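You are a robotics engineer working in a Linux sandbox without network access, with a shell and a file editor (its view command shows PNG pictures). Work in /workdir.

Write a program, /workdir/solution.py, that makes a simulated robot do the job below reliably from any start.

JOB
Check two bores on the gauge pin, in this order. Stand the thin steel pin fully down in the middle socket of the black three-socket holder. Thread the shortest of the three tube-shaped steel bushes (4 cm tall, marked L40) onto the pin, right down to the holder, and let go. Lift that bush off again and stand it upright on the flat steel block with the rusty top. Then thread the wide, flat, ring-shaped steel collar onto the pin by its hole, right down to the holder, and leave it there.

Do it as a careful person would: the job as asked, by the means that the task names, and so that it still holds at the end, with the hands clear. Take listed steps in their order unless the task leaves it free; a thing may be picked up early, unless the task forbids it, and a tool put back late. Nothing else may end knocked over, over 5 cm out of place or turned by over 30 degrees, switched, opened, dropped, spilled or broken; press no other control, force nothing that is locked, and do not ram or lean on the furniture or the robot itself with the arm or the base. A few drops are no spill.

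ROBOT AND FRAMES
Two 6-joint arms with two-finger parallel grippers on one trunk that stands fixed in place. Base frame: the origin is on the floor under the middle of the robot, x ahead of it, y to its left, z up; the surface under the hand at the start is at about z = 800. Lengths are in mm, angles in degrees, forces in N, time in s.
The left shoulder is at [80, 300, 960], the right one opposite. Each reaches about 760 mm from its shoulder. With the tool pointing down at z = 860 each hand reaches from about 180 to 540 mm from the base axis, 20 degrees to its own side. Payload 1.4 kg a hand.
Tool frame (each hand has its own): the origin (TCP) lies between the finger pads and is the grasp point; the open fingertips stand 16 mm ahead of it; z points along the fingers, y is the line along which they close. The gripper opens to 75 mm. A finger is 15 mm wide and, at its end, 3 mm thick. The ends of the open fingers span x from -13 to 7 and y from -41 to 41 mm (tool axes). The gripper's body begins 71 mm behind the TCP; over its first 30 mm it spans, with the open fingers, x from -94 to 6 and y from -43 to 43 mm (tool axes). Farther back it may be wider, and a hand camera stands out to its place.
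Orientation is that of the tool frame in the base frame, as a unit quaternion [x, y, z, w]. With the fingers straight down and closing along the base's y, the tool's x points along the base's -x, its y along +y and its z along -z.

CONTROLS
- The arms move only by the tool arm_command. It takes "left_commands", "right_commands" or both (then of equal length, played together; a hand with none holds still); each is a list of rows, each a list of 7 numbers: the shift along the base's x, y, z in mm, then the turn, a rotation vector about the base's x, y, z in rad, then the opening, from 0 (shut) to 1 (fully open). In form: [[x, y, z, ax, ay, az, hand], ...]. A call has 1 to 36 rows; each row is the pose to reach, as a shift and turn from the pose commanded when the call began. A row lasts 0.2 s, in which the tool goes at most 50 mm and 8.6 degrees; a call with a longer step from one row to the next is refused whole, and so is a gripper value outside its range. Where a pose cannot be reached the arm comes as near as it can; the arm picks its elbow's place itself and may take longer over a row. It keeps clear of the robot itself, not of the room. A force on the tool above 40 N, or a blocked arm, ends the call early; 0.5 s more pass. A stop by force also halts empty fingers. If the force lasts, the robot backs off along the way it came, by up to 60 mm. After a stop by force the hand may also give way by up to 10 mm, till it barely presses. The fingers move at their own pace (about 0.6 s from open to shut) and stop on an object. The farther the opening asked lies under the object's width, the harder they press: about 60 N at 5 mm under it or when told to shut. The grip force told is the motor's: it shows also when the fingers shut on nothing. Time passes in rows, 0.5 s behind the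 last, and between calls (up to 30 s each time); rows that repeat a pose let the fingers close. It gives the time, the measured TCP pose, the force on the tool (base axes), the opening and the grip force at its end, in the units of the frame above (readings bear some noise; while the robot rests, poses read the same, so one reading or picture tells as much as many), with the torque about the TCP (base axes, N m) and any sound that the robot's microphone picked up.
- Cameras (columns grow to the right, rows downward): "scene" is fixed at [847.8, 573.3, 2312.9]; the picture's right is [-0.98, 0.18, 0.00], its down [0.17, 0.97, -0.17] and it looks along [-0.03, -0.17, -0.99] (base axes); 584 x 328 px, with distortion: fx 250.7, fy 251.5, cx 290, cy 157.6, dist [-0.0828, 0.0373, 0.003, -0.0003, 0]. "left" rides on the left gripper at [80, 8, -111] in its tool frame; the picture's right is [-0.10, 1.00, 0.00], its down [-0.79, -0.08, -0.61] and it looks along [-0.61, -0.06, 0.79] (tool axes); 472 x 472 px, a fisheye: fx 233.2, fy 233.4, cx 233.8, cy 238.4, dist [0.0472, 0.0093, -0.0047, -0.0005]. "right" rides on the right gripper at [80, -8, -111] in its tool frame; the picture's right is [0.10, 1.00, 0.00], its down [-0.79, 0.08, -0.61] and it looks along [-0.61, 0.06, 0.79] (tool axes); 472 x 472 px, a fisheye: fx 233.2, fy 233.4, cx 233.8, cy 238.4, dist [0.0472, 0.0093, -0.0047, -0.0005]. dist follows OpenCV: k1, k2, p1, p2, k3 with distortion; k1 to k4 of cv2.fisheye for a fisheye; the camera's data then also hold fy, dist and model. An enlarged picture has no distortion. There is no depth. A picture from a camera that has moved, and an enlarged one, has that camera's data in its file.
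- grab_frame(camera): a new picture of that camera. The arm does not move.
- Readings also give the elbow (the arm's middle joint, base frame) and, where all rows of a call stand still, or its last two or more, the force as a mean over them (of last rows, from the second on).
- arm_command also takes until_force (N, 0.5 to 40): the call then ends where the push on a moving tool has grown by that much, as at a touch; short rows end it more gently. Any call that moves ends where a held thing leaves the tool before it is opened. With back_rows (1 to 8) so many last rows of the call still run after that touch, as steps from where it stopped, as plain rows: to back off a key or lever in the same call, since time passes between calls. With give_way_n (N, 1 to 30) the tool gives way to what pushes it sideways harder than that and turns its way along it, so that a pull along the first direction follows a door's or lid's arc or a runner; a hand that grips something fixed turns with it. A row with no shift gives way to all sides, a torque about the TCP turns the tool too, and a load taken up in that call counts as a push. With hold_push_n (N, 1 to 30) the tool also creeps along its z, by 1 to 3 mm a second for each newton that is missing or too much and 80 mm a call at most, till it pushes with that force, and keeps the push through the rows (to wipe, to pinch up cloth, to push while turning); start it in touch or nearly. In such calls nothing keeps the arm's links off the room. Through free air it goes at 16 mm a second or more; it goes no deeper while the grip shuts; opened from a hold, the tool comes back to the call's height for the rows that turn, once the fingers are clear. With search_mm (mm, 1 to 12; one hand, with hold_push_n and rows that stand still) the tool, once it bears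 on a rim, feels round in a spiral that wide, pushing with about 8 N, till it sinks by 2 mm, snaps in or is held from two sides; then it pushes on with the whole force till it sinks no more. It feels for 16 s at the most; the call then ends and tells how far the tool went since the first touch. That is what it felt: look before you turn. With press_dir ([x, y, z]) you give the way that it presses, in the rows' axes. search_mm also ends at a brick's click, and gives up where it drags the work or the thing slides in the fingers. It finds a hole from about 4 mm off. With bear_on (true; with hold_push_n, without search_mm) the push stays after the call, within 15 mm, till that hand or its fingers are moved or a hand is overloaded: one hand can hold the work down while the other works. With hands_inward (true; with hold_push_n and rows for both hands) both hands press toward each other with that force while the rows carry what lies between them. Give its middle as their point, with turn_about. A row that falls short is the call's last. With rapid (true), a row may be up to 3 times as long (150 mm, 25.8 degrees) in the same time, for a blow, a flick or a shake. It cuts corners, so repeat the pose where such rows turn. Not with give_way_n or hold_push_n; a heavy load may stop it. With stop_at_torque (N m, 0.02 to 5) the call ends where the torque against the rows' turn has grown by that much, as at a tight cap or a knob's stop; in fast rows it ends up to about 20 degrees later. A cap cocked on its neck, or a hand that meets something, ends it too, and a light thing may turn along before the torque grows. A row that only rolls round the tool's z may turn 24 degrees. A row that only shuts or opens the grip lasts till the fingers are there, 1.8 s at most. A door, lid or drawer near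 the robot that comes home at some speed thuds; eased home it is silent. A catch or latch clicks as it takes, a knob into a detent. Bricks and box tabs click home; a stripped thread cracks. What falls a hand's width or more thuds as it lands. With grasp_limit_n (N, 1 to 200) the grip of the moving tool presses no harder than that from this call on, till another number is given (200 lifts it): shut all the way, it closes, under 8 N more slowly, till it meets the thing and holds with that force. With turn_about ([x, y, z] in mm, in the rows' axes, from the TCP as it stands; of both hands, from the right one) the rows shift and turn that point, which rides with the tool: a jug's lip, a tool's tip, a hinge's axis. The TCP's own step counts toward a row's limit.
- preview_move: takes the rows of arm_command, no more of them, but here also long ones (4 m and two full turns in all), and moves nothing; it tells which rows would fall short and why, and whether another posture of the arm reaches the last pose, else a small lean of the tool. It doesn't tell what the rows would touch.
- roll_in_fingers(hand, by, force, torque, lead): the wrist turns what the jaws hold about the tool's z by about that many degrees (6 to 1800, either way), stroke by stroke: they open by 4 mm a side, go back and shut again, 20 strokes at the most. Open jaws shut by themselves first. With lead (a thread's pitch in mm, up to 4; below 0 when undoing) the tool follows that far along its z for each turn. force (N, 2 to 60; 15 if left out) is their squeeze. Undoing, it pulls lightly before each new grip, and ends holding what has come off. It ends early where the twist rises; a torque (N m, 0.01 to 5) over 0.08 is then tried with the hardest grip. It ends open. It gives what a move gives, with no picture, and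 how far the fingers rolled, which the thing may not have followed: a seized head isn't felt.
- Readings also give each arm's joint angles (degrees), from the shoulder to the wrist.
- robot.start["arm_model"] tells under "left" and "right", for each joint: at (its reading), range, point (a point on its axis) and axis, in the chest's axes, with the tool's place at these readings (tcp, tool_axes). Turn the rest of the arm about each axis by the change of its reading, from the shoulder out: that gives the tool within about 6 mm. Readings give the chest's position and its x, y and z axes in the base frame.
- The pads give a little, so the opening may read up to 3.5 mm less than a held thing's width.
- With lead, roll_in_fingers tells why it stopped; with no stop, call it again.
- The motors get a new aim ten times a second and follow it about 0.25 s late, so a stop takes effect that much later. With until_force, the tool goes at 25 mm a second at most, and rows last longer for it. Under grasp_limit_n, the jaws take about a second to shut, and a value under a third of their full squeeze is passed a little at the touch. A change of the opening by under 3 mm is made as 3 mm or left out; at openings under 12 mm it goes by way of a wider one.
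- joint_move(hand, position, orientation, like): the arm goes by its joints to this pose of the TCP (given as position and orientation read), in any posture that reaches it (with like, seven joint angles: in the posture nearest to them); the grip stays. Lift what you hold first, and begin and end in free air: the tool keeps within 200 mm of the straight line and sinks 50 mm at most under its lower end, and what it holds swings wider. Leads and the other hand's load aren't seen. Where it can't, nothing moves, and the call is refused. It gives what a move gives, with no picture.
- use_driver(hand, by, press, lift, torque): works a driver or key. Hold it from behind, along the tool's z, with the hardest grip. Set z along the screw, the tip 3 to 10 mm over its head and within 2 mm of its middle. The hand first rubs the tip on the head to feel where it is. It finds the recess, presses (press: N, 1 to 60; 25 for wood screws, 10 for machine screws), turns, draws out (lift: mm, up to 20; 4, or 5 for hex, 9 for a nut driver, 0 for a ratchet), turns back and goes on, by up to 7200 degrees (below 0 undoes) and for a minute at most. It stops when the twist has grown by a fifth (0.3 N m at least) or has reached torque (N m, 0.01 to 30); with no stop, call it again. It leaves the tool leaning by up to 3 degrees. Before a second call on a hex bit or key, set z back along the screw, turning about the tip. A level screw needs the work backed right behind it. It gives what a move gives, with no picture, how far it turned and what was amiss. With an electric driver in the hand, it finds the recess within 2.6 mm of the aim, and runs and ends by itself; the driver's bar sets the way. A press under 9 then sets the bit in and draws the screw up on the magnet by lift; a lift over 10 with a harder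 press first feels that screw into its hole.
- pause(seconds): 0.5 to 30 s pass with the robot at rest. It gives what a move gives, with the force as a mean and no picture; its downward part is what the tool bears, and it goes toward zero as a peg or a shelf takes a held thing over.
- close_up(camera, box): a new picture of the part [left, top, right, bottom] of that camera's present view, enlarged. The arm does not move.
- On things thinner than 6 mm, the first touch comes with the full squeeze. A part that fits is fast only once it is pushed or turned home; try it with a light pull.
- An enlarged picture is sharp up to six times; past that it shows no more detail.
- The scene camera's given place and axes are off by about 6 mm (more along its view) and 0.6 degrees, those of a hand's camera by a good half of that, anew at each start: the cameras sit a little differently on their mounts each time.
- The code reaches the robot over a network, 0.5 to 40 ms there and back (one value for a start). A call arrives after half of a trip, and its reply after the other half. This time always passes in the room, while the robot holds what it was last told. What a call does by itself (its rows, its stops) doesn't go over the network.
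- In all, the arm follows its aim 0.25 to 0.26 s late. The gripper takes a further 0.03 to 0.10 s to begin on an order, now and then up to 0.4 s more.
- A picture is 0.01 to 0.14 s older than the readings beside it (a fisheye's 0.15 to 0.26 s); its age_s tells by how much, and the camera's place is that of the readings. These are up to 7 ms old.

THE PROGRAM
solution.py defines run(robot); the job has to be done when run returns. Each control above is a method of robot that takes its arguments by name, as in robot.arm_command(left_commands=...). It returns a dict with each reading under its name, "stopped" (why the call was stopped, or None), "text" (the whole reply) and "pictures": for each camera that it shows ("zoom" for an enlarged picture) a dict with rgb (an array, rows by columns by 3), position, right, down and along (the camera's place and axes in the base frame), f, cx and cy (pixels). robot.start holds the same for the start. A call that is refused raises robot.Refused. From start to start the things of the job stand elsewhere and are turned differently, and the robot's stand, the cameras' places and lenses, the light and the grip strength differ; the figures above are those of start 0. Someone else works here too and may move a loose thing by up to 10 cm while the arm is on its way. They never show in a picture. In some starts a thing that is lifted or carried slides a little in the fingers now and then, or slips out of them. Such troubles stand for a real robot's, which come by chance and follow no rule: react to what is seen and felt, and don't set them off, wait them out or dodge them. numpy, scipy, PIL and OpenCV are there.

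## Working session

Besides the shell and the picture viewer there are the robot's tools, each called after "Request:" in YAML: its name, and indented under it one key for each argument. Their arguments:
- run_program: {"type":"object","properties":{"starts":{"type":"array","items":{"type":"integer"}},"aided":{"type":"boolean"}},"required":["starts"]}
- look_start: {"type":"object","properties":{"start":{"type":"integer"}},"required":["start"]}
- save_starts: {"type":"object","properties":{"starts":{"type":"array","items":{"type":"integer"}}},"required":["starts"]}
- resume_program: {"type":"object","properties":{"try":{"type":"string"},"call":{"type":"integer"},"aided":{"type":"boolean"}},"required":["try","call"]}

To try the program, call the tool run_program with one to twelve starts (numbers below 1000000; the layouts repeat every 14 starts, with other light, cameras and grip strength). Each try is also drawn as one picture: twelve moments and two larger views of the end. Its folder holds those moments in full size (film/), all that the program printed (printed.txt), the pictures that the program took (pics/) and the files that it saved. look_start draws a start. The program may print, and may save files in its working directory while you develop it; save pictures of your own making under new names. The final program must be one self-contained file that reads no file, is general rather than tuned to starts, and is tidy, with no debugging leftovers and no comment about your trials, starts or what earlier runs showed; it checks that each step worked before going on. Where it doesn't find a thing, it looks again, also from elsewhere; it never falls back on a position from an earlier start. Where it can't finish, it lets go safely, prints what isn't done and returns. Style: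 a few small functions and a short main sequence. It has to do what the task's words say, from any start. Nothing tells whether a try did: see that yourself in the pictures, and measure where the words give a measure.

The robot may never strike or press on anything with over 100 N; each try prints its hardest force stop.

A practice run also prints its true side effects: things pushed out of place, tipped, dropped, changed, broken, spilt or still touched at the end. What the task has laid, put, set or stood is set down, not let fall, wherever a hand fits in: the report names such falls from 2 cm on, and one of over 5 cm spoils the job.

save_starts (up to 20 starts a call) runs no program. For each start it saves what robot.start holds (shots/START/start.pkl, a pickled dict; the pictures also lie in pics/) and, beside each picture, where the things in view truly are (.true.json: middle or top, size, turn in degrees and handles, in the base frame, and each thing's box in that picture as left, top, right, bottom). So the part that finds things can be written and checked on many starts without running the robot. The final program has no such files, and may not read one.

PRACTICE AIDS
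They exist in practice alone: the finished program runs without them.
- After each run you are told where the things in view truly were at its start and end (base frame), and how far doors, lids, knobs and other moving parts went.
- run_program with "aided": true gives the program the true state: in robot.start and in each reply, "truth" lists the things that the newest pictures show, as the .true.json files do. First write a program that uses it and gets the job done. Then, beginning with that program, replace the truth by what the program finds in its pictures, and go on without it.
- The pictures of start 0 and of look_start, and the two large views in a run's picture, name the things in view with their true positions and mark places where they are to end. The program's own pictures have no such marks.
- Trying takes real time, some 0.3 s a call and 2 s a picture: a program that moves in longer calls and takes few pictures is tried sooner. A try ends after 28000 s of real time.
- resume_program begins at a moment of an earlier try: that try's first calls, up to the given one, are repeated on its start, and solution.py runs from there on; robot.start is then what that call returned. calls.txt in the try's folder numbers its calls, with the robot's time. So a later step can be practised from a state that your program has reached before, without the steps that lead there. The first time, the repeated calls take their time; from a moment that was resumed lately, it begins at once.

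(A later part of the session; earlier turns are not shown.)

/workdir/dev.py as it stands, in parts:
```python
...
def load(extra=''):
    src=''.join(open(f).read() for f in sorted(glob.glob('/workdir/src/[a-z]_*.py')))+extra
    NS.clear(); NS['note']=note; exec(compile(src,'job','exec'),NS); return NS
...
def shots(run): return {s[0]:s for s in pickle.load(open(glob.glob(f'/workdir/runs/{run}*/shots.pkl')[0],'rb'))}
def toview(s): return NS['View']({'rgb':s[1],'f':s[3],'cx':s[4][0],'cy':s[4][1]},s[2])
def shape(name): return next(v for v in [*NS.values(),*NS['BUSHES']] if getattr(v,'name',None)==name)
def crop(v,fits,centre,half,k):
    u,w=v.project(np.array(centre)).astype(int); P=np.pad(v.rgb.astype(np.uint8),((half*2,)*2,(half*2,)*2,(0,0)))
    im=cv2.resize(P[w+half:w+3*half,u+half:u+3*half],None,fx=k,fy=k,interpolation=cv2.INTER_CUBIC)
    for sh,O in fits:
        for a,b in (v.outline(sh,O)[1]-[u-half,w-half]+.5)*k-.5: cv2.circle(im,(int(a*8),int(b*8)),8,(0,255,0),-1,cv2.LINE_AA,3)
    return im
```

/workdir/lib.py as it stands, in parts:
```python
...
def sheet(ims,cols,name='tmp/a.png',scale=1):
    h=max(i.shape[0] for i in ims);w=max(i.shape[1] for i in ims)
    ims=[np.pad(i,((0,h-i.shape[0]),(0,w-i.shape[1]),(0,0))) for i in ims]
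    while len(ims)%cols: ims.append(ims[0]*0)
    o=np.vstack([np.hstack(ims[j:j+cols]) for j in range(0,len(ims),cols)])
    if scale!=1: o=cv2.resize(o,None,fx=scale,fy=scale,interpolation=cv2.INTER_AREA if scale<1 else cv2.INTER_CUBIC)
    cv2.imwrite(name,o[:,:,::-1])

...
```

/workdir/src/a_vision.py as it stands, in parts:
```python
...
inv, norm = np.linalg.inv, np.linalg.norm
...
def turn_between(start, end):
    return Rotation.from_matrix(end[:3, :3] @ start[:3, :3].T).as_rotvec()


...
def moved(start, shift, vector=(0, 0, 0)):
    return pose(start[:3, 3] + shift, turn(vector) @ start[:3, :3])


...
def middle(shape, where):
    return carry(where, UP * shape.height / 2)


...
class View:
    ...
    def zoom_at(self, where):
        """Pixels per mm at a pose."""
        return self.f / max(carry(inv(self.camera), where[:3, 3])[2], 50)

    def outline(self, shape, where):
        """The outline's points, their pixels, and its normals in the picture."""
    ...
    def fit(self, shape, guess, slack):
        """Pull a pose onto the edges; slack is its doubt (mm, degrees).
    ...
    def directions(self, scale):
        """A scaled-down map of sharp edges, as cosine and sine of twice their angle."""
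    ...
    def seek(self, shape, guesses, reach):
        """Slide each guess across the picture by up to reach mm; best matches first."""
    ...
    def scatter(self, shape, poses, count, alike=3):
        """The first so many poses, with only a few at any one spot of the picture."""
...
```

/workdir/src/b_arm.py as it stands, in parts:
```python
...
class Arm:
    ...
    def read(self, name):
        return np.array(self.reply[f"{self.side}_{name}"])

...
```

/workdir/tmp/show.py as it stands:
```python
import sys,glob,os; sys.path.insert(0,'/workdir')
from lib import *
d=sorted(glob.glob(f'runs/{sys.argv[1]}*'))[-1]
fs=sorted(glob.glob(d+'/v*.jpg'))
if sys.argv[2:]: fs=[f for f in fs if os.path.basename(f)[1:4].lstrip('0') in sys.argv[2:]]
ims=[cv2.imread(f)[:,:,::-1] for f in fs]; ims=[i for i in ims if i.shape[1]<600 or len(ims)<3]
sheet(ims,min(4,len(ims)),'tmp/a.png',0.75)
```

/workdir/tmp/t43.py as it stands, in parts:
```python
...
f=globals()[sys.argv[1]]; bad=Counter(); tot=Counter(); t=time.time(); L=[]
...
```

```bash
cd /workdir && grep survey runs/030_start67/notes.txt | sed -E 's/.*\} //' ; python - <<'E'
import cv2,numpy as np
a=[cv2.imread(f'/workdir/runs/030_start67/v{n:03d}.jpg') for n in (156,390)]
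print([i.shape for i in a])
cv2.imwrite('/workdir/tmp/a.png',np.vstack([i[:min(j.shape[0] for j in a),:min(j.shape[1] for j in a)] for i in a]))
E
ls runs/030_start67/pics | sed -n '165,260p' | tr '\n' ' '
```

```text
[[603.0, -325.0], [603.0, 150.0], [637.0, -241.0]] []
[[603.0, -323.0], [603.0, 150.0], [637.0, -241.0]] ['pin']
[[603.0, -325.0], [603.0, 150.0], [637.0, -241.0]] ['pin']
[[603.0, -324.0], [603.0, 150.0], [637.0, -241.0]] ['pin']
[[605.0, -330.0], [603.0, 150.0], [637.0, -241.0]] ['pin', 'bush L40']
[[604.0, -325.0], [603.0, 150.0], [637.0, -241.0]] ['pin', 'bush L40']
[[603.0, -325.0], [603.0, 150.0], [637.0, -241.0]] ['pin', 'bush L40']
[[606.0, -324.0], [603.0, 150.0], [637.0, -241.0]] ['pin', 'bush L40']
[(544, 930, 3), (544, 930, 3)]
221_zoom.json 221_zoom.png 224_zoom.json 224_zoom.png 227_zoom.json 227_zoom.png 230_zoom.json 230_zoom.png 245_zoom.json 245_zoom.png 246_zoom.json 246_zoom.png 247_zoom.json 247_zoom.png 248_zoom.json 248_zoom.png 252_zoom.json 252_zoom.png 257_zoom.json 257_zoom.png 260_zoom.json 260_zoom.png 267_zoom.json 267_zoom.png 287_zoom.json 287_zoom.png 290_zoom.json 290_zoom.png 293_zoom.json 293_zoom.png 294_zoom.json 294_zoom.png 298_zoom.json 298_zoom.png 301_zoom.json 301_zoom.png 302_zoom.json 302_zoom.png 303_zoom.json 303_zoom.png 305_zoom.json 305_zoom.png 307_zoom.json 307_zoom.png 309_zoom.json 309_zoom.png 311_zoom.json 311_zoom.png 313_zoom.json 313_zoom.png 316_zoom.json 316_zoom.png 318_zoom.json 318_zoom.png 320_zoom.json 320_zoom.png 324_zoom.json 324_zoom.png 329_zoom.json 329_zoom.png 330_zoom.json 330_zoom.png 331_zoom.json 331_zoom.png 332_zoom.json 332_zoom.png 336_zoom.json 336_zoom.png 339_zoom.json 339_zoom.png 342_zoom.json 342_zoom.png 351_zoom.json 351_zoom.png 355_zoom.json 355_zoom.png 356_zoom.json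 356_zoom.png 357_zoom.json 357_zoom.png 359_zoom.json 359_zoom.png 361_zoom.json 361_zoom.png 363_zoom.json 363_zoom.png 365_zoom.json 365_zoom.png 367_zoom.json 367_zoom.png 369_zoom.json 369_zoom.png 371_zoom.json 371_zoom.png 373_zoom.json 373_zoom.png 
```

View /workdir/tmp/a.png

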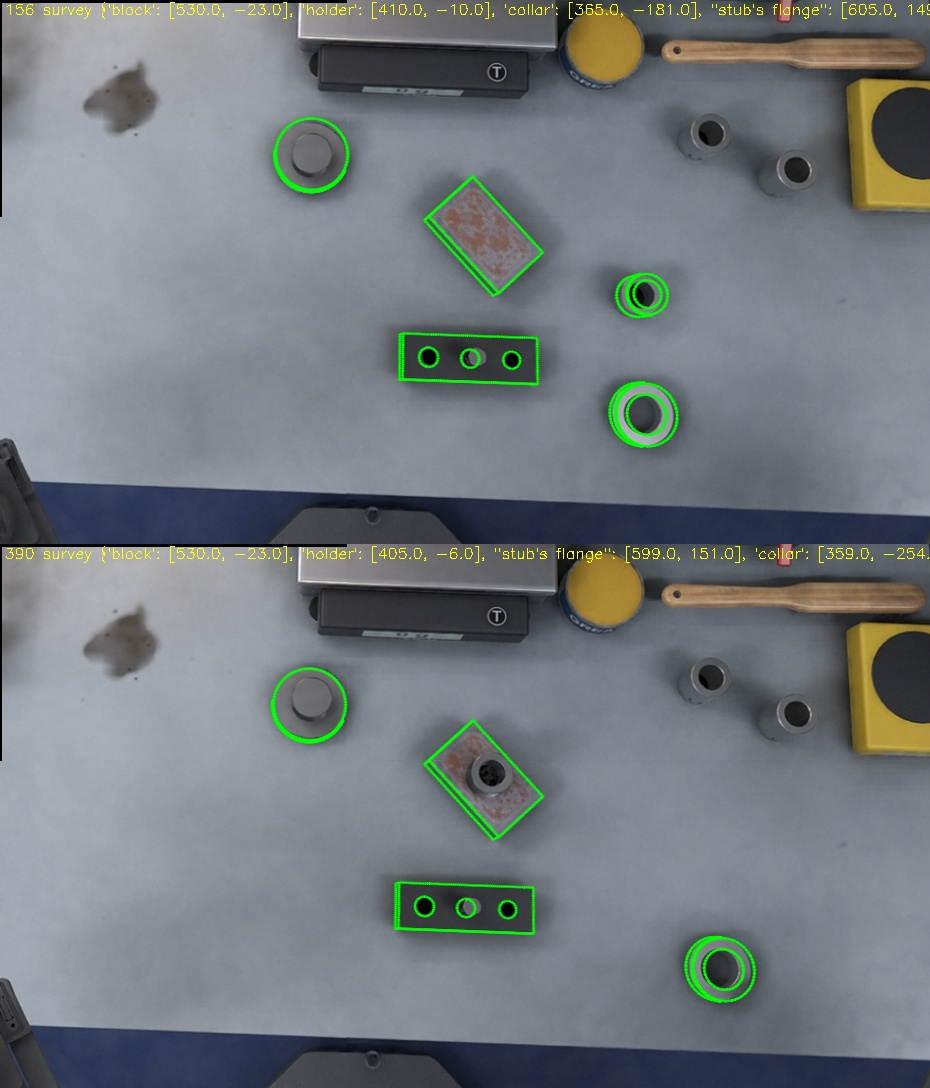

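```bash
cd /workdir && cat dev.py | head -70; python - <<'E'
import pickle
L=pickle.load(open('/workdir/runs/030_start67/shots.pkl','rb'))
print(type(L),len(L), list(L)[:5] if isinstance(L,dict) else type(L[0]))
E
```

```text
"""development harness: loads src/*.py into one namespace with a note() logger"""
import sys,time,pickle,glob,numpy as np,cv2
np.set_printoptions(precision=2, suppress=True, linewidth=200)
NS={}; SHOTS=[]; STATE={'n':0,'clock':0}
def fmt(a): return '%.2f'%a if isinstance(a,(float,np.floating)) else str(a)
def note(*a,quiet=False,view=None,fits=(),diff=None,diffs=()):
    if quiet: return
    out=[fmt(x) for x in a]
    for w,s in list(diffs)+([diff] if diff else []):
        out.append('d%s r%s'%((s[:3,3]-w[:3,3]).round(1),np.degrees(NS['turn_between'](w,s)).round(1)))
    if view is not None:
        im=view.rgb.astype(np.uint8).copy()
        for sh,w in fits:
            for u,v in view.outline(sh,w)[1]:
                if abs(u)+abs(v)<1e4: cv2.circle(im,(int(u*8),int(v*8)),6,(0,255,0),-1,cv2.LINE_AA,3)
        cv2.putText(im,'%d %s'%(STATE['n'],' '.join(out[:3]))[:40],(4,14),0,.5,(255,255,0)); cv2.imwrite('v%03d.jpg'%STATE['n'],im[:,:,::-1])
        SHOTS.append((STATE['n'],view.rgb.astype(np.uint8),view.camera,view.f,view.centre,[(sh.name,w) for sh,w in fits],[w for w,_ in list(diffs)+([diff] if diff else [])]))
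    print('[%d %.0fs]'%(STATE['n'],STATE['clock']),*out,file=open('notes.txt','a'))
def load(extra=''):
    src=''.join(open(f).read() for f in sorted(glob.glob('/workdir/src/[a-z]_*.py')))+extra
    NS.clear(); NS['note']=note; exec(compile(src,'job','exec'),NS); return NS
class Rec:
    def __init__(s,robot):
        s.r=robot; s.start=robot.start; s.log=[('start',{},robot.start)]; s.Refused=robot.Refused; STATE['n']=0; SHOTS.clear()
    def __getattr__(s,n):
        f=getattr(s.r,n)
        def g(**k):
            t=time.time(); r=f(**k); STATE[n]=STATE.get(n,0)+time.time()-t; STATE['n']+=1; STATE['clock']=r.get('clock',STATE['clock'])
            s.log.append((n,k,{a:b for a,b in r.items() if a!='pictures' or k.get('camera')=='scene'})); return r
        return g
    def save(s):
        pickle.dump(s.log,open('log.pkl','wb')); pickle.dump(SHOTS,open('shots.pkl','wb'))
def shots(run): return {s[0]:s for s in pickle.load(open(glob.glob(f'/workdir/runs/{run}*/shots.pkl')[0],'rb'))}
def toview(s): return NS['View']({'rgb':s[1],'f':s[3],'cx':s[4][0],'cy':s[4][1]},s[2])
def shape(name): return next(v for v in [*NS.values(),*NS['BUSHES']] if getattr(v,'name',None)==name)
def crop(v,fits,centre,half,k):
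    u,w=v.project(np.array(centre)).astype(int); P=np.pad(v.rgb.astype(np.uint8),((half*2,)*2,(half*2,)*2,(0,0)))
    im=cv2.resize(P[w+half:w+3*half,u+half:u+3*half],None,fx=k,fy=k,interpolation=cv2.INTER_CUBIC)
    for sh,O in fits:
        for a,b in (v.outline(sh,O)[1]-[u-half,w-half]+.5)*k-.5: cv2.circle(im,(int(a*8),int(b*8)),8,(0,255,0),-1,cv2.LINE_AA,3)
    return im
<class 'list'> 137 <class 'tuple'>
```

```bash
cd /workdir && python tmp/show.py 030_start67 159 164 174 192 198 234 252 259
```

```text
(no output)
```

View /workdir/tmp/a.png

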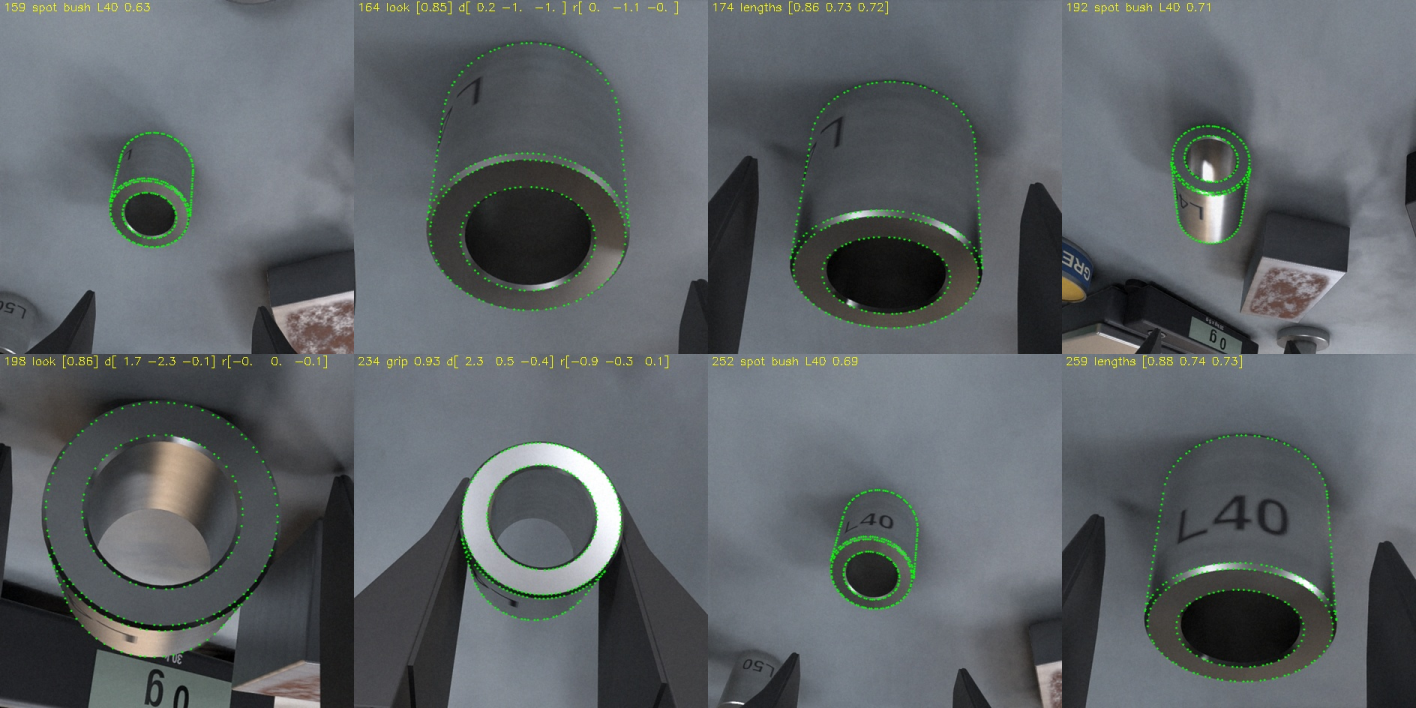

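```bash
cd /workdir && for d in runs/02[0-9]_* runs/030_*; do s=$(grep -E "\] (sink|TROUBLE the pin doesn)" $d/notes.txt 2>/dev/null | sed -E 's/.*sink \[ *([-0-9.e]+) +([-0-9.e]+) +([-0-9.e]+) *\].*/\3/; s/.*TROUBLE.*/T/' | tr '\n' ' ' | cut -c1-150); [ -n "$s" ] && echo "$(basename $d) p$(grep -m1 'plan pin' $d/notes.txt | sed -E 's/.*pitch ([-0-9]+).*/\1/'): $s  drag $(grep '\] drag' $d/notes.txt | tail -1 | sed 's/.*drag//')"; done; grep -E "\] (lower|TROUBLE|spot)" runs/030_start66/notes.txt | grep -B22 -A3 TROUBLE | cut -c1-110
```

```text
020_start42 p15: -5.15 -7.64 -12.67 -18.27 -23.85   drag 
020_start43 p20: -5.82 -9.05 -12.27 -18.49 -24.53   drag 
020_start47 p10: -5.59 -7.37 -13.05 -17.74 -22.44 -23.91   drag 
020_start48 p25: -11.51 -14.35 -19.28 -23.82   drag 
021_start46 p10: -4.13 -6.6 -10.9 -18.08 -24.1   drag 
021_start49 p30: -5.33 -9.44 -12.37 -17.21 -23.71   drag 
023_start46 p10: -1.66 -1.91 -1.89 -2.91 -1.62 -1.8 -1.8 -1.96 T -1.24 -2.21 -1.82 -1.84 -1.94 -2.04 -1.92 -1.79 T -1.61 -1.31 -1.27 -1.25 -1.23 -1.23 -1.26 -1.24 T   drag 
023_start47 p10: -5.69 -12.01 -16.87 -18.97 -22.66 -22.82 -22.95 -22.93   drag 
024_start51 p15: -12.21 -14.37 -20.99 -23.8   drag 
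025_start52 p20: -9.1 -11.07 -19.05 -21.69 -24.02   drag 
025_start53 p10: -7.86 -20.19 -24.28   drag 
025_start54 p15: -10.62 -13.95 -22.93 -24.21   drag 
025_start55 p20: -5.68 -8.05 -12.78 -19.41 -23.8   drag 
025_start57 p20: -7.73 -11.17 -15.32 -21.91 -24.46   drag 
025_start58 p15: -10.61 -11.27 -15.85 -21.05 -24.23   drag 
025_start62 p25: -8.71 -10.73 -15.79 -21.37 -24.27   drag 
025_start65 p10: -12.18 -18.84 -24.44   drag 
029_start1 p20: -5.95 -8.86 -13.63 -16.61 -24.31   drag 
029_start21 p30: T -7.83 -8.48 -15.83 -20.17 -24.1   drag 
030_start66 p20: -8.19 -10.68 -17.54 -23.77   drag  [ 0.71 -2.79  0.07]
030_start67 p10: 5.79 1.5 -0.21 -0.3 -0.27 -0.31 -0.25 -0.26 T 6.61 2.57 -0.66 -0.63 -0.64 -0.67 -0.69 -0.71 T -2.91 -3.82 -15.89 -23.93   drag  [ 1.47 -0.28 -0.22]
030_start68 p15: -7.81 -9.4 -14.67 -21.04 -23.87   drag  [ 2.17 -1.55  0.04]
030_start69 p15: -5.2 -6.22 -11.7 -18.83 -23.3   drag  [ 2.04 -1.03 -0.56]
030_start70 p15: -3.91 -5.75 -10.95 -16.17 -20.36 -24.39   drag  [ 1.66 -0.11 -0.53]
030_start71 p15: -7.3 -9.81 -13.35 -19.73 -24.1   drag  [ 2.1  -1.57 -0.15]
030_start72 p15: -13.09 -14.98 -19.1 -24.44   drag  [ 3.76 -1.61  0.59]
030_start73 p25: -2.09 -5.55 -7.59 -14.65 -19.63 -24.58   drag  [ 2.74 -2.68  0.11]
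[114 127s] lower [-0.05  0.34 35.2 ] [-0.06  0.04] [-3.7 -4.  -1.5]
[116 128s] lower [-0.21  0.17 31.14] [0.13 0.27] [ 0.8 -0.2  0.4]
[118 130s] lower [-1.21 -1.08 14.01] [0.32 0.34] [ 0.1  0.8 -1.1]
[120 132s] lower [0.38 0.48 8.12] [-0.06 -0.1 ] [ 0.  -1.  -1.3]
[122 133s] lower [-0.1  -0.13 -0.02] [ 0.02 -0.13] [-0.3  0.3  0.8]
[137 158s] spot holder 0.74 d[-0.2  0.4  0.2] r[-0.9 -0.  -0.2]
[158 181s] spot block 0.62 d[ 21.1   7.9 -13.3] r[-3.8 -3.6 -0.5]
[160 181s] lower [-15.93 -12.17  84.31] [ 2.69 -3.93] [-6.7 -3.  -2.9]
[162 186s] lower [ 0.83 -2.87 72.52] [ 0.75 -1.31] [-6.  -3.6 -5.1]
[164 189s] lower [ 6.41  3.63 66.42] [2.19 0.01] [ 1.4 -0.3 -1.7]
[166 191s] lower [-6.93 -4.16 36.51] [ 3.12 -2.8 ] [-1.6 -2.  -3.3]
[168 194s] lower [ 0.12 -0.38 38.08] [ 1.26 -2.76] [ 1.3  0.2 -1.4]
[170 195s] lower [ 2.38  2.21 37.04] [ 1.3 -2.3] [5.  3.6 0. ]
[172 198s] lower [-9.39 -5.48 29.83] [ 3.33 -2.03] [ 6.3  4.1 -1.9]
[174 200s] lower [ 2.44  3.99 27.73] [ 2.2  -2.88] [-1.4 -1.   1.7]
[176 203s] lower [ 6.74  7.63 34.46] [-1.59 -1.83] [3.3 2.3 2.7]
[178 206s] lower [ 7.8   5.08 33.63] [-0.71 -3.56] [-0.3 -0.5  3. ]
[180 208s] lower [ 6.79  3.97 36.62] [-0.02 -2.76] [-2.9 -2.8  3.9]
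[182 211s] lower [ 3.08  5.61 46.34] [-1.46 -2.18] [1.2 1.7 6.1]
[184 214s] lower [ 5.73  3.5  45.67] [ 0.27 -2.11] [-3.7 -1.4  7.9]
[186 216s] lower [-1.36  2.53 55.06] [-1.16 -1.16] [-0.4  1.1 10.8]
[188 219s] lower [ 8.79  4.06 50.21] [ 0.27 -0.44] [-5.6  0.6 12.5]
[188 219s] TROUBLE the bush L40 doesn't go down on the block
[196 229s] spot block 0.78 d[ 0.8 10.   0.9] r[-1.1 -1.7  3.6]
[198 229s] lower [-18.09 -19.91  39.59] [6.33 0.23] [-0.3  0.3 -2.1]
[200 233s] lower [ 0.4  -5.38 27.91] [ 1.5  -0.85] [ 0.3 -0.2 -1.3]
```

```bash
cd /workdir && awk '{n=substr($1,2)+0; if(n>=157&&n<=202) print}' runs/030_start66/notes.txt | grep -E "\] (look|spot|wider)" | cut -c1-90; python tmp/show.py 030_start66 158 160 162 164 166 176 196 200
```

```text
[158 181s] spot block 0.62 d[ 21.1   7.9 -13.3] r[-3.8 -3.6 -0.5]
[160 181s] wider block 0.59 0.60 d[ 1.7  1.7 -7. ] r[-0.7  0.8  0. ]
[160 181s] look [0.59 0.69] d[-0.5 -0.5  0.2] r[-0.4  0.4 -0. ] d[ 0.  -0.  -0.1] r[ 0.1 -
[162 186s] wider block 0.51 0.59 d[-1.  -1.1 -5.2] r[ 0.3 -0.4  0. ]
[162 186s] look [0.51 0.67] d[-1.3 -0.9  1.3] r[-1.2  0.1  0.1] d[-0.1 -0.1 -0. ] r[-0.   
[164 189s] wider block 0.60 0.60 d[0.  0.  0.2] r[ 0.1 -0.2  0. ]
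[164 189s] look [0.6  0.61] d[-0.5 -3.5 -1.1] r[-0.  -2.4 -0.1] d[-0.  0.  0.] r[-0. -0. -
[166 191s] wider block 0.47 0.61 d[ 8.9  8.6 -3.4] r[-3.7  3.6 -0.3]
[166 191s] look [0.61 0.67] d[ 8.2 -0.7  6.3] r[-3.4 -1.9  0.1] d[ 0.2  0.1 -0. ] r[-0.  -
[168 194s] look [0.61 0.66] d[ 1.3 -2.2 -2.5] r[-2.4 -1.7 -0.2] d[-0.2 -0.1  0.1] r[ 0.  0
[170 195s] wider block 0.57 0.60 d[ 1.7  1.6 -0.1] r[-0.2  0.2 -0. ]
[170 195s] look [0.57 0.69] d[ 1.3 -3.4 -3.7] r[-2.  -1.9  0.2] d[ 0.1  0.  -0. ] r[-0.  -
[172 198s] wider block 0.56 0.56 d[-0.3 -0.4 -0.7] r[-0.9  1.  -0.1]
[172 198s] look [0.56 0.69] d[13.1  2.7 -3.3] r[-1.9 -3.1  0. ] d[-0.1 -0.   0.1] r[ 0.1 -
[174 200s] wider block 0.55 0.56 d[-1.3 -1.3 -0.4] r[-0.7  0.7 -0.1]
[174 200s] look [0.56 0.68] d[ 2.4 -5.2 -3.1] r[-2.6 -2.5 -0. ] d[ 0.   0.  -0.1] r[-0.   
[176 203s] wider block 0.53 0.55 d[ 1.1  1.1 -0.3] r[-0.3  0.3 -0.1]
[176 203s] look [0.53 0.68] d[ 2.3 -5.4 -5.6] r[-2.1 -0.6 -0.3] d[ 0. -0. -0.] r[-0.   0. 
[178 206s] wider block 0.57 0.58 d[ 1.6  1.5 -0.2] r[-0.3  0.3 -0. ]
[178 206s] look [0.57 0.65] d[ 0.9 -1.2  0.3] r[-1.8 -1.4 -0.1] d[-0.1 -0.  -0. ] r[-0.1  
[180 208s] wider block 0.55 0.57 d[ 3.   3.  -0.4] r[-0.5  0.5 -0.1]
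[180 208s] look [0.55 0.65] d[ 0.6  0.2 -3.3] r[-0.9 -1.3  0.2] d[-0.1 -0.1  0.1] r[ 0. -0
[182 211s] wider block 0.52 0.56 d[3.9 4.  1.5] r[-1.4 -1.9  0.2]
[182 211s] look [0.52 0.63] d[ 3.1 -4.7 -9.9] r[-1.9  0.2 -0.2] d[ 0.   0.  -0.1] r[-0.  0
[184 214s] wider block 0.56 0.58 d[3.6 3.6 0.1] r[ 0.1 -0.1  0. ]
[184 214s] look [0.56 0.62] d[ 0.4 -0.9  0.3] r[-1.4 -1.9  0.1] d[-0.  -0.1  0. ] r[-0.2 -
[186 216s] wider block 0.56 0.58 d[ 2.6 -0.1 -1.7] r[-2.3 -1.6 -0.2]
[186 216s] look [0.56 0.6 ] d[ 6.4 -0.4 -9.8] r[-0.9 -0.1 -0.1] d[-0.  0. -0.] r[ 0.1  0. 
[188 219s] wider block 0.58 0.58 d[ 4.7  2.2 -3.4] r[-0.7  0.3 -0.4]
[188 219s] look [0.49 0.6 ] d[-5.5 -3.6  4. ] r[-0.7 -1.6  0.2] d[0.1 0.  0. ] r[-0.  -0.1
[196 229s] spot block 0.78 d[ 0.8 10.   0.9] r[-1.1 -1.7  3.6]
[198 229s] look [0.67 0.74] d[0.1 0.2 0.2] r[ 0.1 -0.1  0. ] d[ 0.  0. -0.] r[0.1 0.  0.8]
[200 233s] look [0.64 0.73] d[-0.8  1.2  1.3] r[-0.9 -0.6 -0.2] d[-0.1 -0.  -0. ] r[0.  0.
[202 235s] look [0.64 0.72] d[-0.2  0.7  0.7] r[0.7 0.8 0.4] d[-0.1 -0.   0.1] r[ 0.  -0. 
```

View /workdir/tmp/a.png

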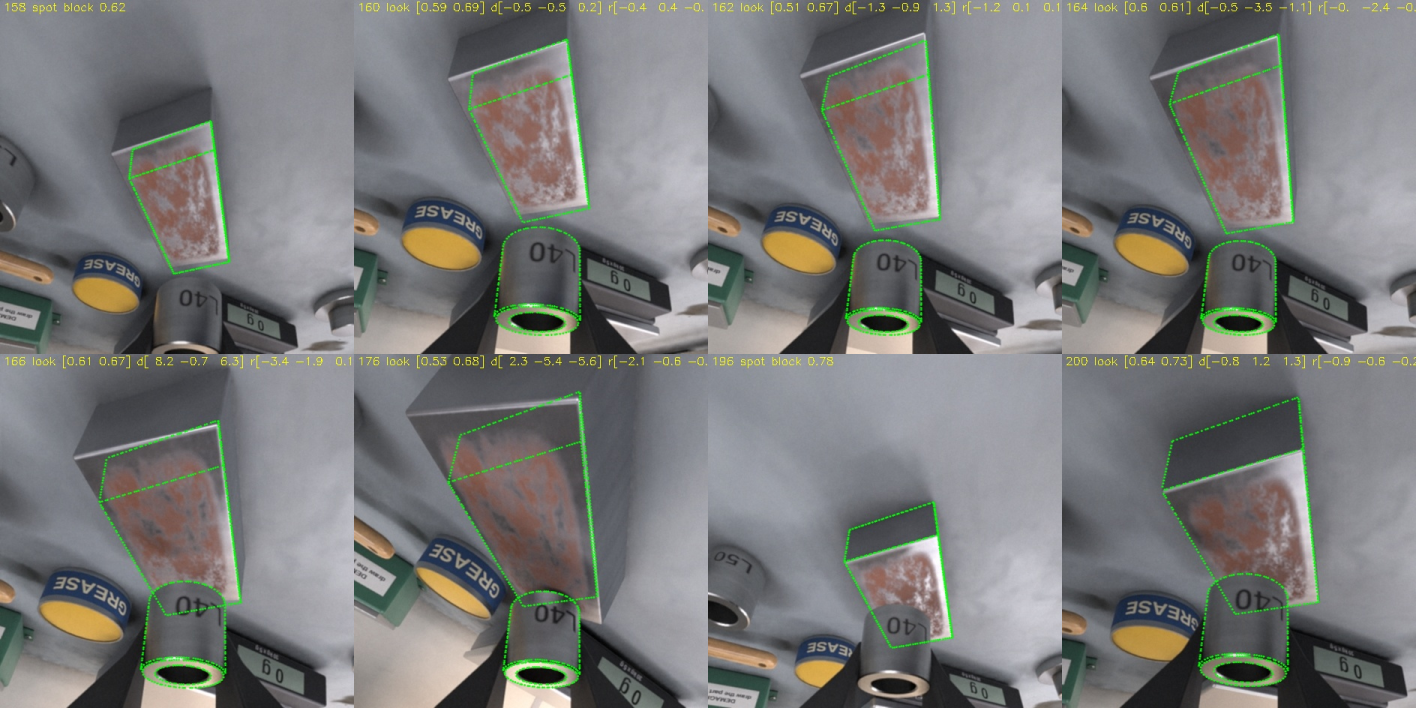

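```bash
cd /workdir && cat tmp/t43.py; cat > tmp/t50.py <<'E'
import sys; sys.path.insert(0,'/workdir')
import dev,numpy as np,cv2
from lib import sheet
N=dev.load(); globals().update({k:v for k,v in N.items() if not k.startswith('__')})
S=dev.shots('030_start66'); s=S[158]; v=dev.toview(s); guess=s[6][0]
ims=[]
res=[]
rng=np.random.default_rng(1)
for i in range(300):
    g=moved(guess,rng.normal(size=3)*10,rng.normal(size=3)*0.05)
    res.append(v.fit(BLOCK,g,(7,3)))
res.sort(key=lambda r:-r[0])
for q,w in res[:8]: print(round(q,2),(w-guess)[:3,3].round(1),np.degrees(turn_between(guess,w)).round(1))
for w in (guess,res[0][1]): ims.append(dev.crop(v,[(BLOCK,w)],middle(BLOCK,guess),150,2))
sheet(ims,2,'tmp/a.png',1)
E
python tmp/t50.py
```

```text
"""benchmark of first looks: python t43.py variant [names]"""
import sys,glob,re,pickle; sys.path.insert(0,'/workdir')
import dev,lib,time
from collections import Counter
globals().update(dev.load())
cv2.setNumThreads(1)
D=[d for k in (0,1) for d in pickle.load(open(f'tmp/truth{k}.pkl','rb'))]
def tilt(a,b): return np.degrees(np.arccos(np.clip(a[:3,2]@b[:3,2],-1,1)))
D=[d for d in D if d[3]>=0.575 and tilt(d[5],d[6])<4 and not(d[0]=='025_start52' and d[1] in(241,255,267))]
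D=[d for d in D if d[2]!='holder' or d[3]<0.8]
def old(v,sh,g): return v.find(sh,v.find(sh,g,(10,6),55,240)[1],(5,3),6)
exec(open('tmp/variants.py').read())
f=globals()[sys.argv[1]]; bad=Counter(); tot=Counter(); t=time.time(); L=[]
for run,n,name,q,s,g,b,_,_ in D:
    if sys.argv[2:] and name.split()[0] not in sys.argv[2:]: continue
    sh=dev.shape(name); v=dev.toview(s); rng=np.random.default_rng(n)
    for k in range(3 if name=='block' else 1)*1 if False else range((12 if n==221 else 6) if name=="block" else 2):
        sp=rng.choice([7,7,7,20]); g=moved(b,rng.normal(size=3)*[sp,sp,5],np.radians(rng.normal(size=3)*[2,2,3]))
        q2,w=f(v,sh,g); tot[name]+=1
        d=norm(middle(sh,b)-middle(sh,w))
        if d>4 or tilt(b,w)>3: bad[name]+=1; L.append('%s/%d %s %.2f(%.2f) %.0f %.0f'%(run[1:3]+run[-2:],n,name[:4],q2,q,d,tilt(b,w)))
print(sys.argv[1],{k:(bad[k],tot[k]) for k in tot},'%.2fs each'%((time.time()-t)/sum(tot.values())),'\n  '+' | '.join(L))
0.71 [ 2.4 -3.7 -0.7] [-0.4  0.8 -0.4]
0.71 [ 2.4 -3.7 -0.7] [-0.4  0.8 -0.4]
0.63 [ 6.2 -5.  -0.8] [-3.7 -3.5 -0.6]
0.61 [ 7.4 -4.4 -4.7] [-4.1 -3.4 -0.5]
0.6 [ 4.4 -2.6 -8.6] [-1.   1.7 -0.5]
0.6 [ 4.4 -2.6 -8.7] [-1.   1.7 -0.5]
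0.58 [ 6.8 -4.6 -2.8] [-2.7 -4.4 -0.7]
0.58 [ 21.7   7.6 -19.9] [-5.8 -1.4 -0.7]
```

View /workdir/tmp/a.png

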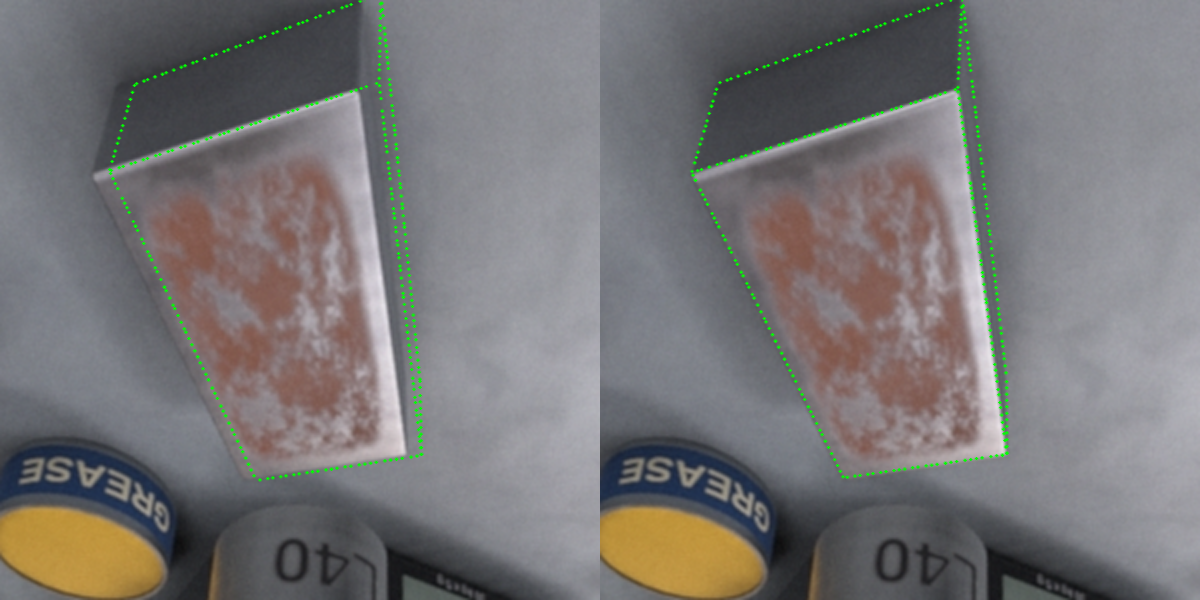

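```bash
cd /workdir && cat tmp/variants.py | tail -30; grep -l "truth" tmp/t4*.py; nproc
```

```text
def t1(v,sh,g): return two(v,sh,g,(7,3),55,200,alike=3)
def t2(v,sh,g): return two(v,sh,g,(7,3),55,120,starts=6,alike=3,n=3,k=3)
def t3(v,sh,g): return two(v,sh,g,(7,3),55,150,starts=6,alike=2,n=4,k=4)
src=open('src/a_vision.py').read(); a=src.index('    def fit(self'); b=src.index('    def directions')
import textwrap
exec(textwrap.dedent(src[a:b]).replace('def fit','def widefit').replace('(1, 0.7, 0.5, 0.35, 0.25, 0.2)','(2, 1.4, 1, 0.7, 0.5, 0.35, 0.25, 0.2)'))
def t4(v,sh,g):
    View.fit=widefit
    return t2(v,sh,g)
C=[0.5]
def crossings2(self, pixels, normals, reach):
    steps = np.arange(-reach - 4, reach + 4.1, 0.5)
    across = pixels[:, None] + steps[:, None] * normals[:, None]
    along = normals[:, None, ::-1] * [-1, 1]
    rows = np.array([cv2.remap(self.smooth, np.float32(across + k * along), None,
                                cv2.INTER_LINEAR, borderMode=cv2.BORDER_REPLICATE)
                      for k in range(-3, 4)])
    colour = rows.mean(0); ripple = rows[:, :, 9:-9].var(0).sum(2)
    fine = norm(colour[:, 10:-6] - colour[:, 6:-10], axis=2) / 2
    wide = norm(colour[:, 16:] - colour[:, :-16], axis=2) / 8
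    a, b, c = fine[:, :-2], fine[:, 1:-1], fine[:, 2:]
    offsets = steps[9:-9] + np.clip((a - c) / np.minimum(a - 2 * b + c, -1e-6), -1, 1) / 4
    inside = ((pixels > 3) & (pixels < np.subtract(self.rgb.shape[1::-1], 4))).all(1)
    sharp = np.maximum(b - wide[:, 1:-1], 0) * (b >= a) * (b > c) * inside[:, None]
    return offsets, sharp ** 2 / (sharp ** 2 + np.maximum(self.noise ** 2, C[0]*ripple))
def u1(v,sh,g):
    View.crossings=crossings2; return t2(v,sh,g)
def u2(v,sh,g):
    View.crossings=crossings2; C[0]=1.5; return t2(v,sh,g)
def new(v,sh,g): return v.find(sh,g,(7,3),55,160)
tmp/t40.py
tmp/t42.py
tmp/t43.py
tmp/t44.py
tmp/t45.py
2
```

```bash
cd /workdir && cat tmp/t42.py; cat >> tmp/variants.py <<'E'
def find2(self, shape, guess, slack, reach, tries=40, zpen=0.0, keep=2):
    ray = (guess[:3, 3] - self.eye) / norm(guess[:3, 3] - self.eye)
    fits, shifts, spread = [self.fit(shape, guess, slack)], [0], np.radians(slack[1])
    for draws in np.random.default_rng(0).normal(size=(3, tries, 4)):
        guesses = [moved(guess, shift + ray * draw[0] * slack[0], draw[1:] * spread)
                   for shift, draw in zip(cycle(shifts), draws)]
        starts = self.scatter(shape, self.seek(shape, guesses, reach), tries // 20)
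        fits += [self.fit(shape, start, slack) for start in starts]
        fits.sort(key=lambda fit: (0.1 * norm((fit[1] - guess)[:3, 2]) / spread) ** 2 + (zpen*(fit[1]-guess)[2,3]/slack[0])**2 - fit[0])
        shifts, reach = [0]+[middle(shape, at) - middle(shape, guess) for _, at in fits[:keep]], min(reach, 10)
    return fits[0]
def w1(v,sh,g): return find2(v,sh,g,(7,3),55,160)
def w2(v,sh,g): return find2(v,sh,g,(7,3),55,160,zpen=0.1)
def w3(v,sh,g): return find2(v,sh,g,(7,3),55,160,zpen=0.1,keep=3)
E
```

```text
import sys,glob,re,pickle; sys.path.insert(0,'/workdir')
import dev,lib,time
globals().update(dev.load())
cv2.setNumThreads(1)
D=[d for d in pickle.load(open('tmp/spots.pkl','rb')) if d[0][:3]>='017']
k=int(sys.argv[1]); out=[]
def tilt(a,b): return np.degrees(np.arccos(np.clip(a[:3,2]@b[:3,2],-1,1)))
for run,n,name,q,s in D[k::2]:
    sh=dev.shape(name); v=dev.toview(s); g,w=s[6][0],s[5][0][1]
    rng=np.random.default_rng(1); fits=[v.fit(sh,w,(5,3))]
    for c,sl in ((g,(6,2)),(g,(12,5))):
        draws=rng.normal(size=(200,4)); ray=(c[:3,3]-v.eye)/norm(c[:3,3]-v.eye)
        gs=[moved(c,ray*d[0]*sl[0],d[1:]*np.radians(sl[1])) for d in draws]
        fits+=[v.fit(sh,x,(8,4)) for x in v.scatter(sh,v.seek(sh,gs,55),16,8)]
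    q2,b=max(fits,key=lambda f:f[0]-0.004*tilt(g,f[1])); q2,b=v.fit(sh,b,(5,3))
    out.append((run,n,name,q2,s[:5],g,b,q,w))
    d=norm(middle(sh,b)-middle(sh,w))
    if d>3 or tilt(b,w)>2 or q2<0.6: print(run,n,name,q,round(q2,2),round(d),round(tilt(b,w)),'tilt to guess',round(tilt(g,b),1),flush=True)
pickle.dump(out,open(f'tmp/truth{k}.pkl','wb'))
```

```bash
cd /workdir && cat > tmp/t51.py <<'E'
"""append the first looks of further runs to tmp/truth2.pkl"""
import sys,glob,re,pickle,os; sys.path.insert(0,'/workdir')
import dev,lib,time
globals().update(dev.load())
cv2.setNumThreads(1)
out=pickle.load(open('tmp/truth2.pkl','rb')) if os.path.exists('tmp/truth2.pkl') else []
def tilt(a,b): return np.degrees(np.arccos(np.clip(a[:3,2]@b[:3,2],-1,1)))
for d in sorted(glob.glob(f'runs/{sys.argv[1]}*')):
    run=os.path.basename(d); S=dev.shots(run)
    for m in re.finditer(r'^\[(\d+) \S+ spot (.*?) ([0-9.]+) d',open(d+'/notes.txt').read(),re.M):
        n,name,q=int(m[1]),m[2],float(m[3]); s=S[n]
        sh=dev.shape(name); v=dev.toview(s); g,w=s[6][0],s[5][0][1]
        rng=np.random.default_rng(1); fits=[v.fit(sh,w,(5,3))]
        for c,sl,r in ((g,(6,2),55),(g,(6,2),10)):
            draws=rng.normal(size=(200,4)); ray=(c[:3,3]-v.eye)/norm(c[:3,3]-v.eye)
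            gs=[moved(c,ray*d[0]*sl[0],d[1:]*np.radians(sl[1])) for d in draws]
            fits+=[v.fit(sh,x,(8,4)) for x in v.scatter(sh,v.seek(sh,gs,r),16,8)]
        q2,b=max(fits,key=lambda f:f[0]-0.004*tilt(g,f[1])); q2,b=v.fit(sh,b,(5,3))
        out.append((run,n,name,q2,s[:5],g,b,q,w))
        dd=norm(middle(sh,b)-middle(sh,w))
        if dd>3 or tilt(b,w)>2 or q2<0.6: print(run,n,name,q,round(q2,2),round(dd),round(tilt(b,w)),'tilt to guess',round(tilt(g,b),1),flush=True)
pickle.dump(out,open('tmp/truth2.pkl','wb'))
E
time python tmp/t51.py 030; sed -i 's/for k in (0,1) for d/for k in (0,1,2) for d/; s/(12 if n==221 else 6)/(12 if n in(221,158) else 5)/' tmp/t43.py; (python tmp/t43.py new block > tmp/b_new.txt; python tmp/t43.py w2 block > tmp/b_w2.txt) & python tmp/t43.py w1 block; wait; cat tmp/b_new.txt tmp/b_w2.txt
```

```text
030_start66 158 block 0.62 0.64 21 3 tilt to guess 6.2
030_start66 223 collar 0.54 0.54 0 0 tilt to guess 1.1
030_start67 374 collar 0.58 0.58 0 0 tilt to guess 4.6
030_start67 393 collar 0.6 0.6 0 0 tilt to guess 4.7
030_start68 80 bush L40 0.15 0.15 0 0 tilt to guess 0.7
w1 {'block': (3, 119)} 1.20s each 
  2552/221 bloc 0.62(0.79) 10 4 | 2043/156 bloc 0.62(0.80) 8 3 | 2149/158 bloc 0.57(0.84) 31 6
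new {'block': (3, 119)} 1.14s each 
  2552/221 bloc 0.65(0.79) 5 5 | 2552/221 bloc 0.68(0.79) 6 6 | 2149/158 bloc 0.69(0.84) 9 2
w2 {'block': (3, 119)} 1.10s each 
  2552/221 bloc 0.68(0.79) 6 6 | 2043/156 bloc 0.62(0.80) 8 3 | 2149/158 bloc 0.61(0.84) 8 2
real	1m21.186s
user	1m20.874s
sys	0m0.380s
```

```bash
cd /workdir && cat > tmp/t52.py <<'E'
import sys; sys.path.insert(0,'/workdir')
import dev,numpy as np,cv2
from lib import sheet
N=dev.load(); globals().update({k:v for k,v in N.items() if not k.startswith('__')})
S=dev.shots('030_start66'); s=S[158]; v=dev.toview(s); guess=s[6][0]; wrong=s[5][0][1]
q,true=v.fit(BLOCK,moved(guess,[2.4,-3.7,-.7],np.radians([-.4,.8,-.4])),(7,3)); print(q,v.zoom_at(true),v.rgb.shape,v.noise)
for r in (3,10,55):
    w=v.seek(BLOCK,[true],r)[0]; print(r,(w-true)[:3,3].round(1),v.fit(BLOCK,w,(7,3))[0])
w=v.seek(BLOCK,[guess],10)[0]; print((w-true)[:3,3].round(1),v.fit(BLOCK,w,(7,3))[0])
ims=[]
for k in (1,2):
  scale=min(1,k/BLOCK.grain/v.zoom_at(true)); F=v.directions(scale)
  for w in (true,wrong):
    _,p,n=v.outline(BLOCK,w); c=np.round((p+.5)*scale-.5).astype(int); a,b=n.T
    print(k,(F[c[:,1],c[:,0]]*np.c_[a*a-b*b,2*a*b]).sum(1).mean())
  m=np.linalg.norm(F,axis=2); ims.append(cv2.resize(np.uint8(np.dstack([m]*3)*255),v.rgb.shape[1::-1],interpolation=cv2.INTER_NEAREST))
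sheet([v.rgb.astype(np.uint8)]+ims,3,'tmp/a.png',1)
E
python tmp/t52.py
```

```text
0.7079948829377147 1.654360003878484 (472, 472, 3) 1.7369907
3 [ 1.  -1.8  0.1] 0.5617708764471385
10 [ 1.  -1.8  0.1] 0.5617708764471385
55 [ 1.  -1.8  0.1] 0.5617708764471385
[ 0.5 -1.5  1. ] 0.7079721607177013
1 0.5295320708009167
1 0.5554889108680521
2 0.6216748086457894
2 0.5800778172587073
```

View /workdir/tmp/a.png

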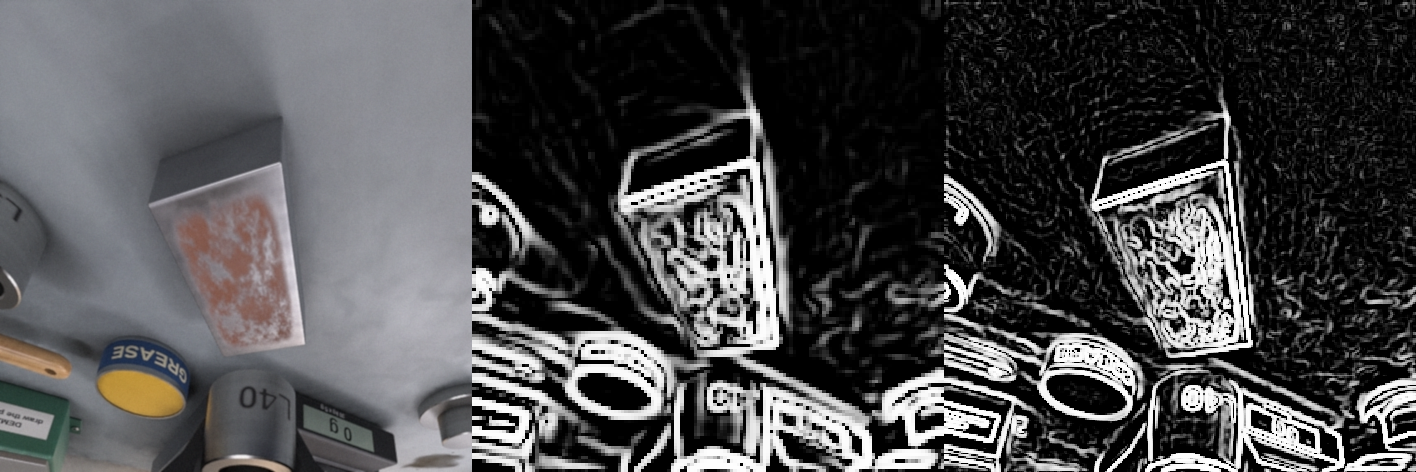

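```bash
cd /workdir && cat >> tmp/t52.py <<'E'
import pickle
T=pickle.load(open('tmp/truth2.pkl','rb'))
T=[(t[:3]+(q,)+t[4:6]+(true,)+t[7:]) if t[:2]==('030_start66',158) else t for t in T]
pickle.dump(T,open('tmp/truth2.pkl','wb'))
E
python tmp/t52.py >/dev/null; cat >> tmp/variants.py <<'E'
def find3(self, shape, guess, slack, reach, tries=40, ks=(1,2,2), zpen=0.0, keep=2, zero=True):
    ray = (guess[:3, 3] - self.eye) / norm(guess[:3, 3] - self.eye)
    fits, shifts, spread = [self.fit(shape, guess, slack)], [0], np.radians(slack[1])
    for k,draws in zip(ks,np.random.default_rng(0).normal(size=(3, tries, 4))):
        guesses = [moved(guess, shift + ray * draw[0] * slack[0], draw[1:] * spread)
                   for shift, draw in zip(cycle(shifts), draws)]
        g0=shape.grain; out=self.outline
        def outl(sh,w):
            sh.grain=g0; r=out(sh,w); sh.grain=g0/k; return r
        shape.grain=g0/k; self.outline=outl
        found=self.seek(shape, guesses, reach); shape.grain=g0; del self.outline
        starts = self.scatter(shape, found, tries // 20)
        fits += [self.fit(shape, start, slack) for start in starts]
        fits.sort(key=lambda fit: (0.1 * norm((fit[1] - guess)[:3, 2]) / spread) ** 2 + (zpen*(fit[1]-guess)[2,3]/slack[0])**2 - fit[0])
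        shifts, reach = [0]*zero+[middle(shape, at) - middle(shape, guess) for _, at in fits[:keep]], min(reach, 10)
    return fits[0]
def x1(v,sh,g): return find3(v,sh,g,(7,3),55,160)
def x2(v,sh,g): return find3(v,sh,g,(7,3),55,160,ks=(2,2,2))
def x3(v,sh,g): return find3(v,sh,g,(7,3),55,160,ks=(1.5,1.5,1.5),zpen=.1)
E
(python tmp/t43.py new block > tmp/b_new.txt; python tmp/t43.py x2 block > tmp/b_w2.txt) & (python tmp/t43.py x1 block;python tmp/t43.py x3 block); wait; cat tmp/b_new.txt tmp/b_w2.txt
```

```text
x1 {'block': (11, 131)} 1.59s each 
  2552/221 bloc 0.68(0.79) 19 6 | 2552/221 bloc 0.68(0.79) 6 6 | 2552/221 bloc 0.65(0.79) 9 1 | 2149/158 bloc 0.63(0.84) 65 3 | 3066/158 bloc 0.58(0.71) 14 8 | 3066/158 bloc 0.63(0.71) 2 5 | 3066/158 bloc 0.63(0.71) 2 5 | 3066/158 bloc 0.62(0.71) 6 6 | 3066/158 bloc 0.64(0.71) 6 6 | 3066/158 bloc 0.62(0.71) 6 6 | 3066/158 bloc 0.63(0.71) 2 5
x3 {'block': (10, 131)} 1.58s each 
  2048/203 bloc 0.64(0.81) 11 1 | 2048/203 bloc 0.79(0.81) 6 2 | 2552/221 bloc 0.65(0.79) 9 1 | 3066/158 bloc 0.63(0.71) 2 5 | 3066/158 bloc 0.63(0.71) 2 5 | 3066/158 bloc 0.62(0.71) 6 6 | 3066/158 bloc 0.64(0.71) 6 6 | 3066/158 bloc 0.64(0.71) 6 6 | 3066/158 bloc 0.63(0.71) 2 5 | 3066/158 bloc 0.64(0.71) 6 6
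new {'block': (6, 131)} 1.14s each 
  2552/221 bloc 0.65(0.79) 5 5 | 2552/221 bloc 0.68(0.79) 6 6 | 2149/158 bloc 0.69(0.84) 9 2 | 3066/158 bloc 0.59(0.71) 5 6 | 3066/158 bloc 0.64(0.71) 6 6 | 3066/158 bloc 0.60(0.71) 8 1
x2 {'block': (10, 131)} 2.09s each 
  2552/221 bloc 0.68(0.79) 6 6 | 2146/151 bloc 0.73(0.82) 4 2 | 2149/158 bloc 0.61(0.84) 28 5 | 2562/199 bloc 0.43(0.81) 15 5 | 3066/158 bloc 0.58(0.71) 14 8 | 3066/158 bloc 0.63(0.71) 2 5 | 3066/158 bloc 0.62(0.71) 6 6 | 3066/158 bloc 0.64(0.71) 6 6 | 3066/158 bloc 0.64(0.71) 6 6 | 3066/158 bloc 0.63(0.71) 2 5
```

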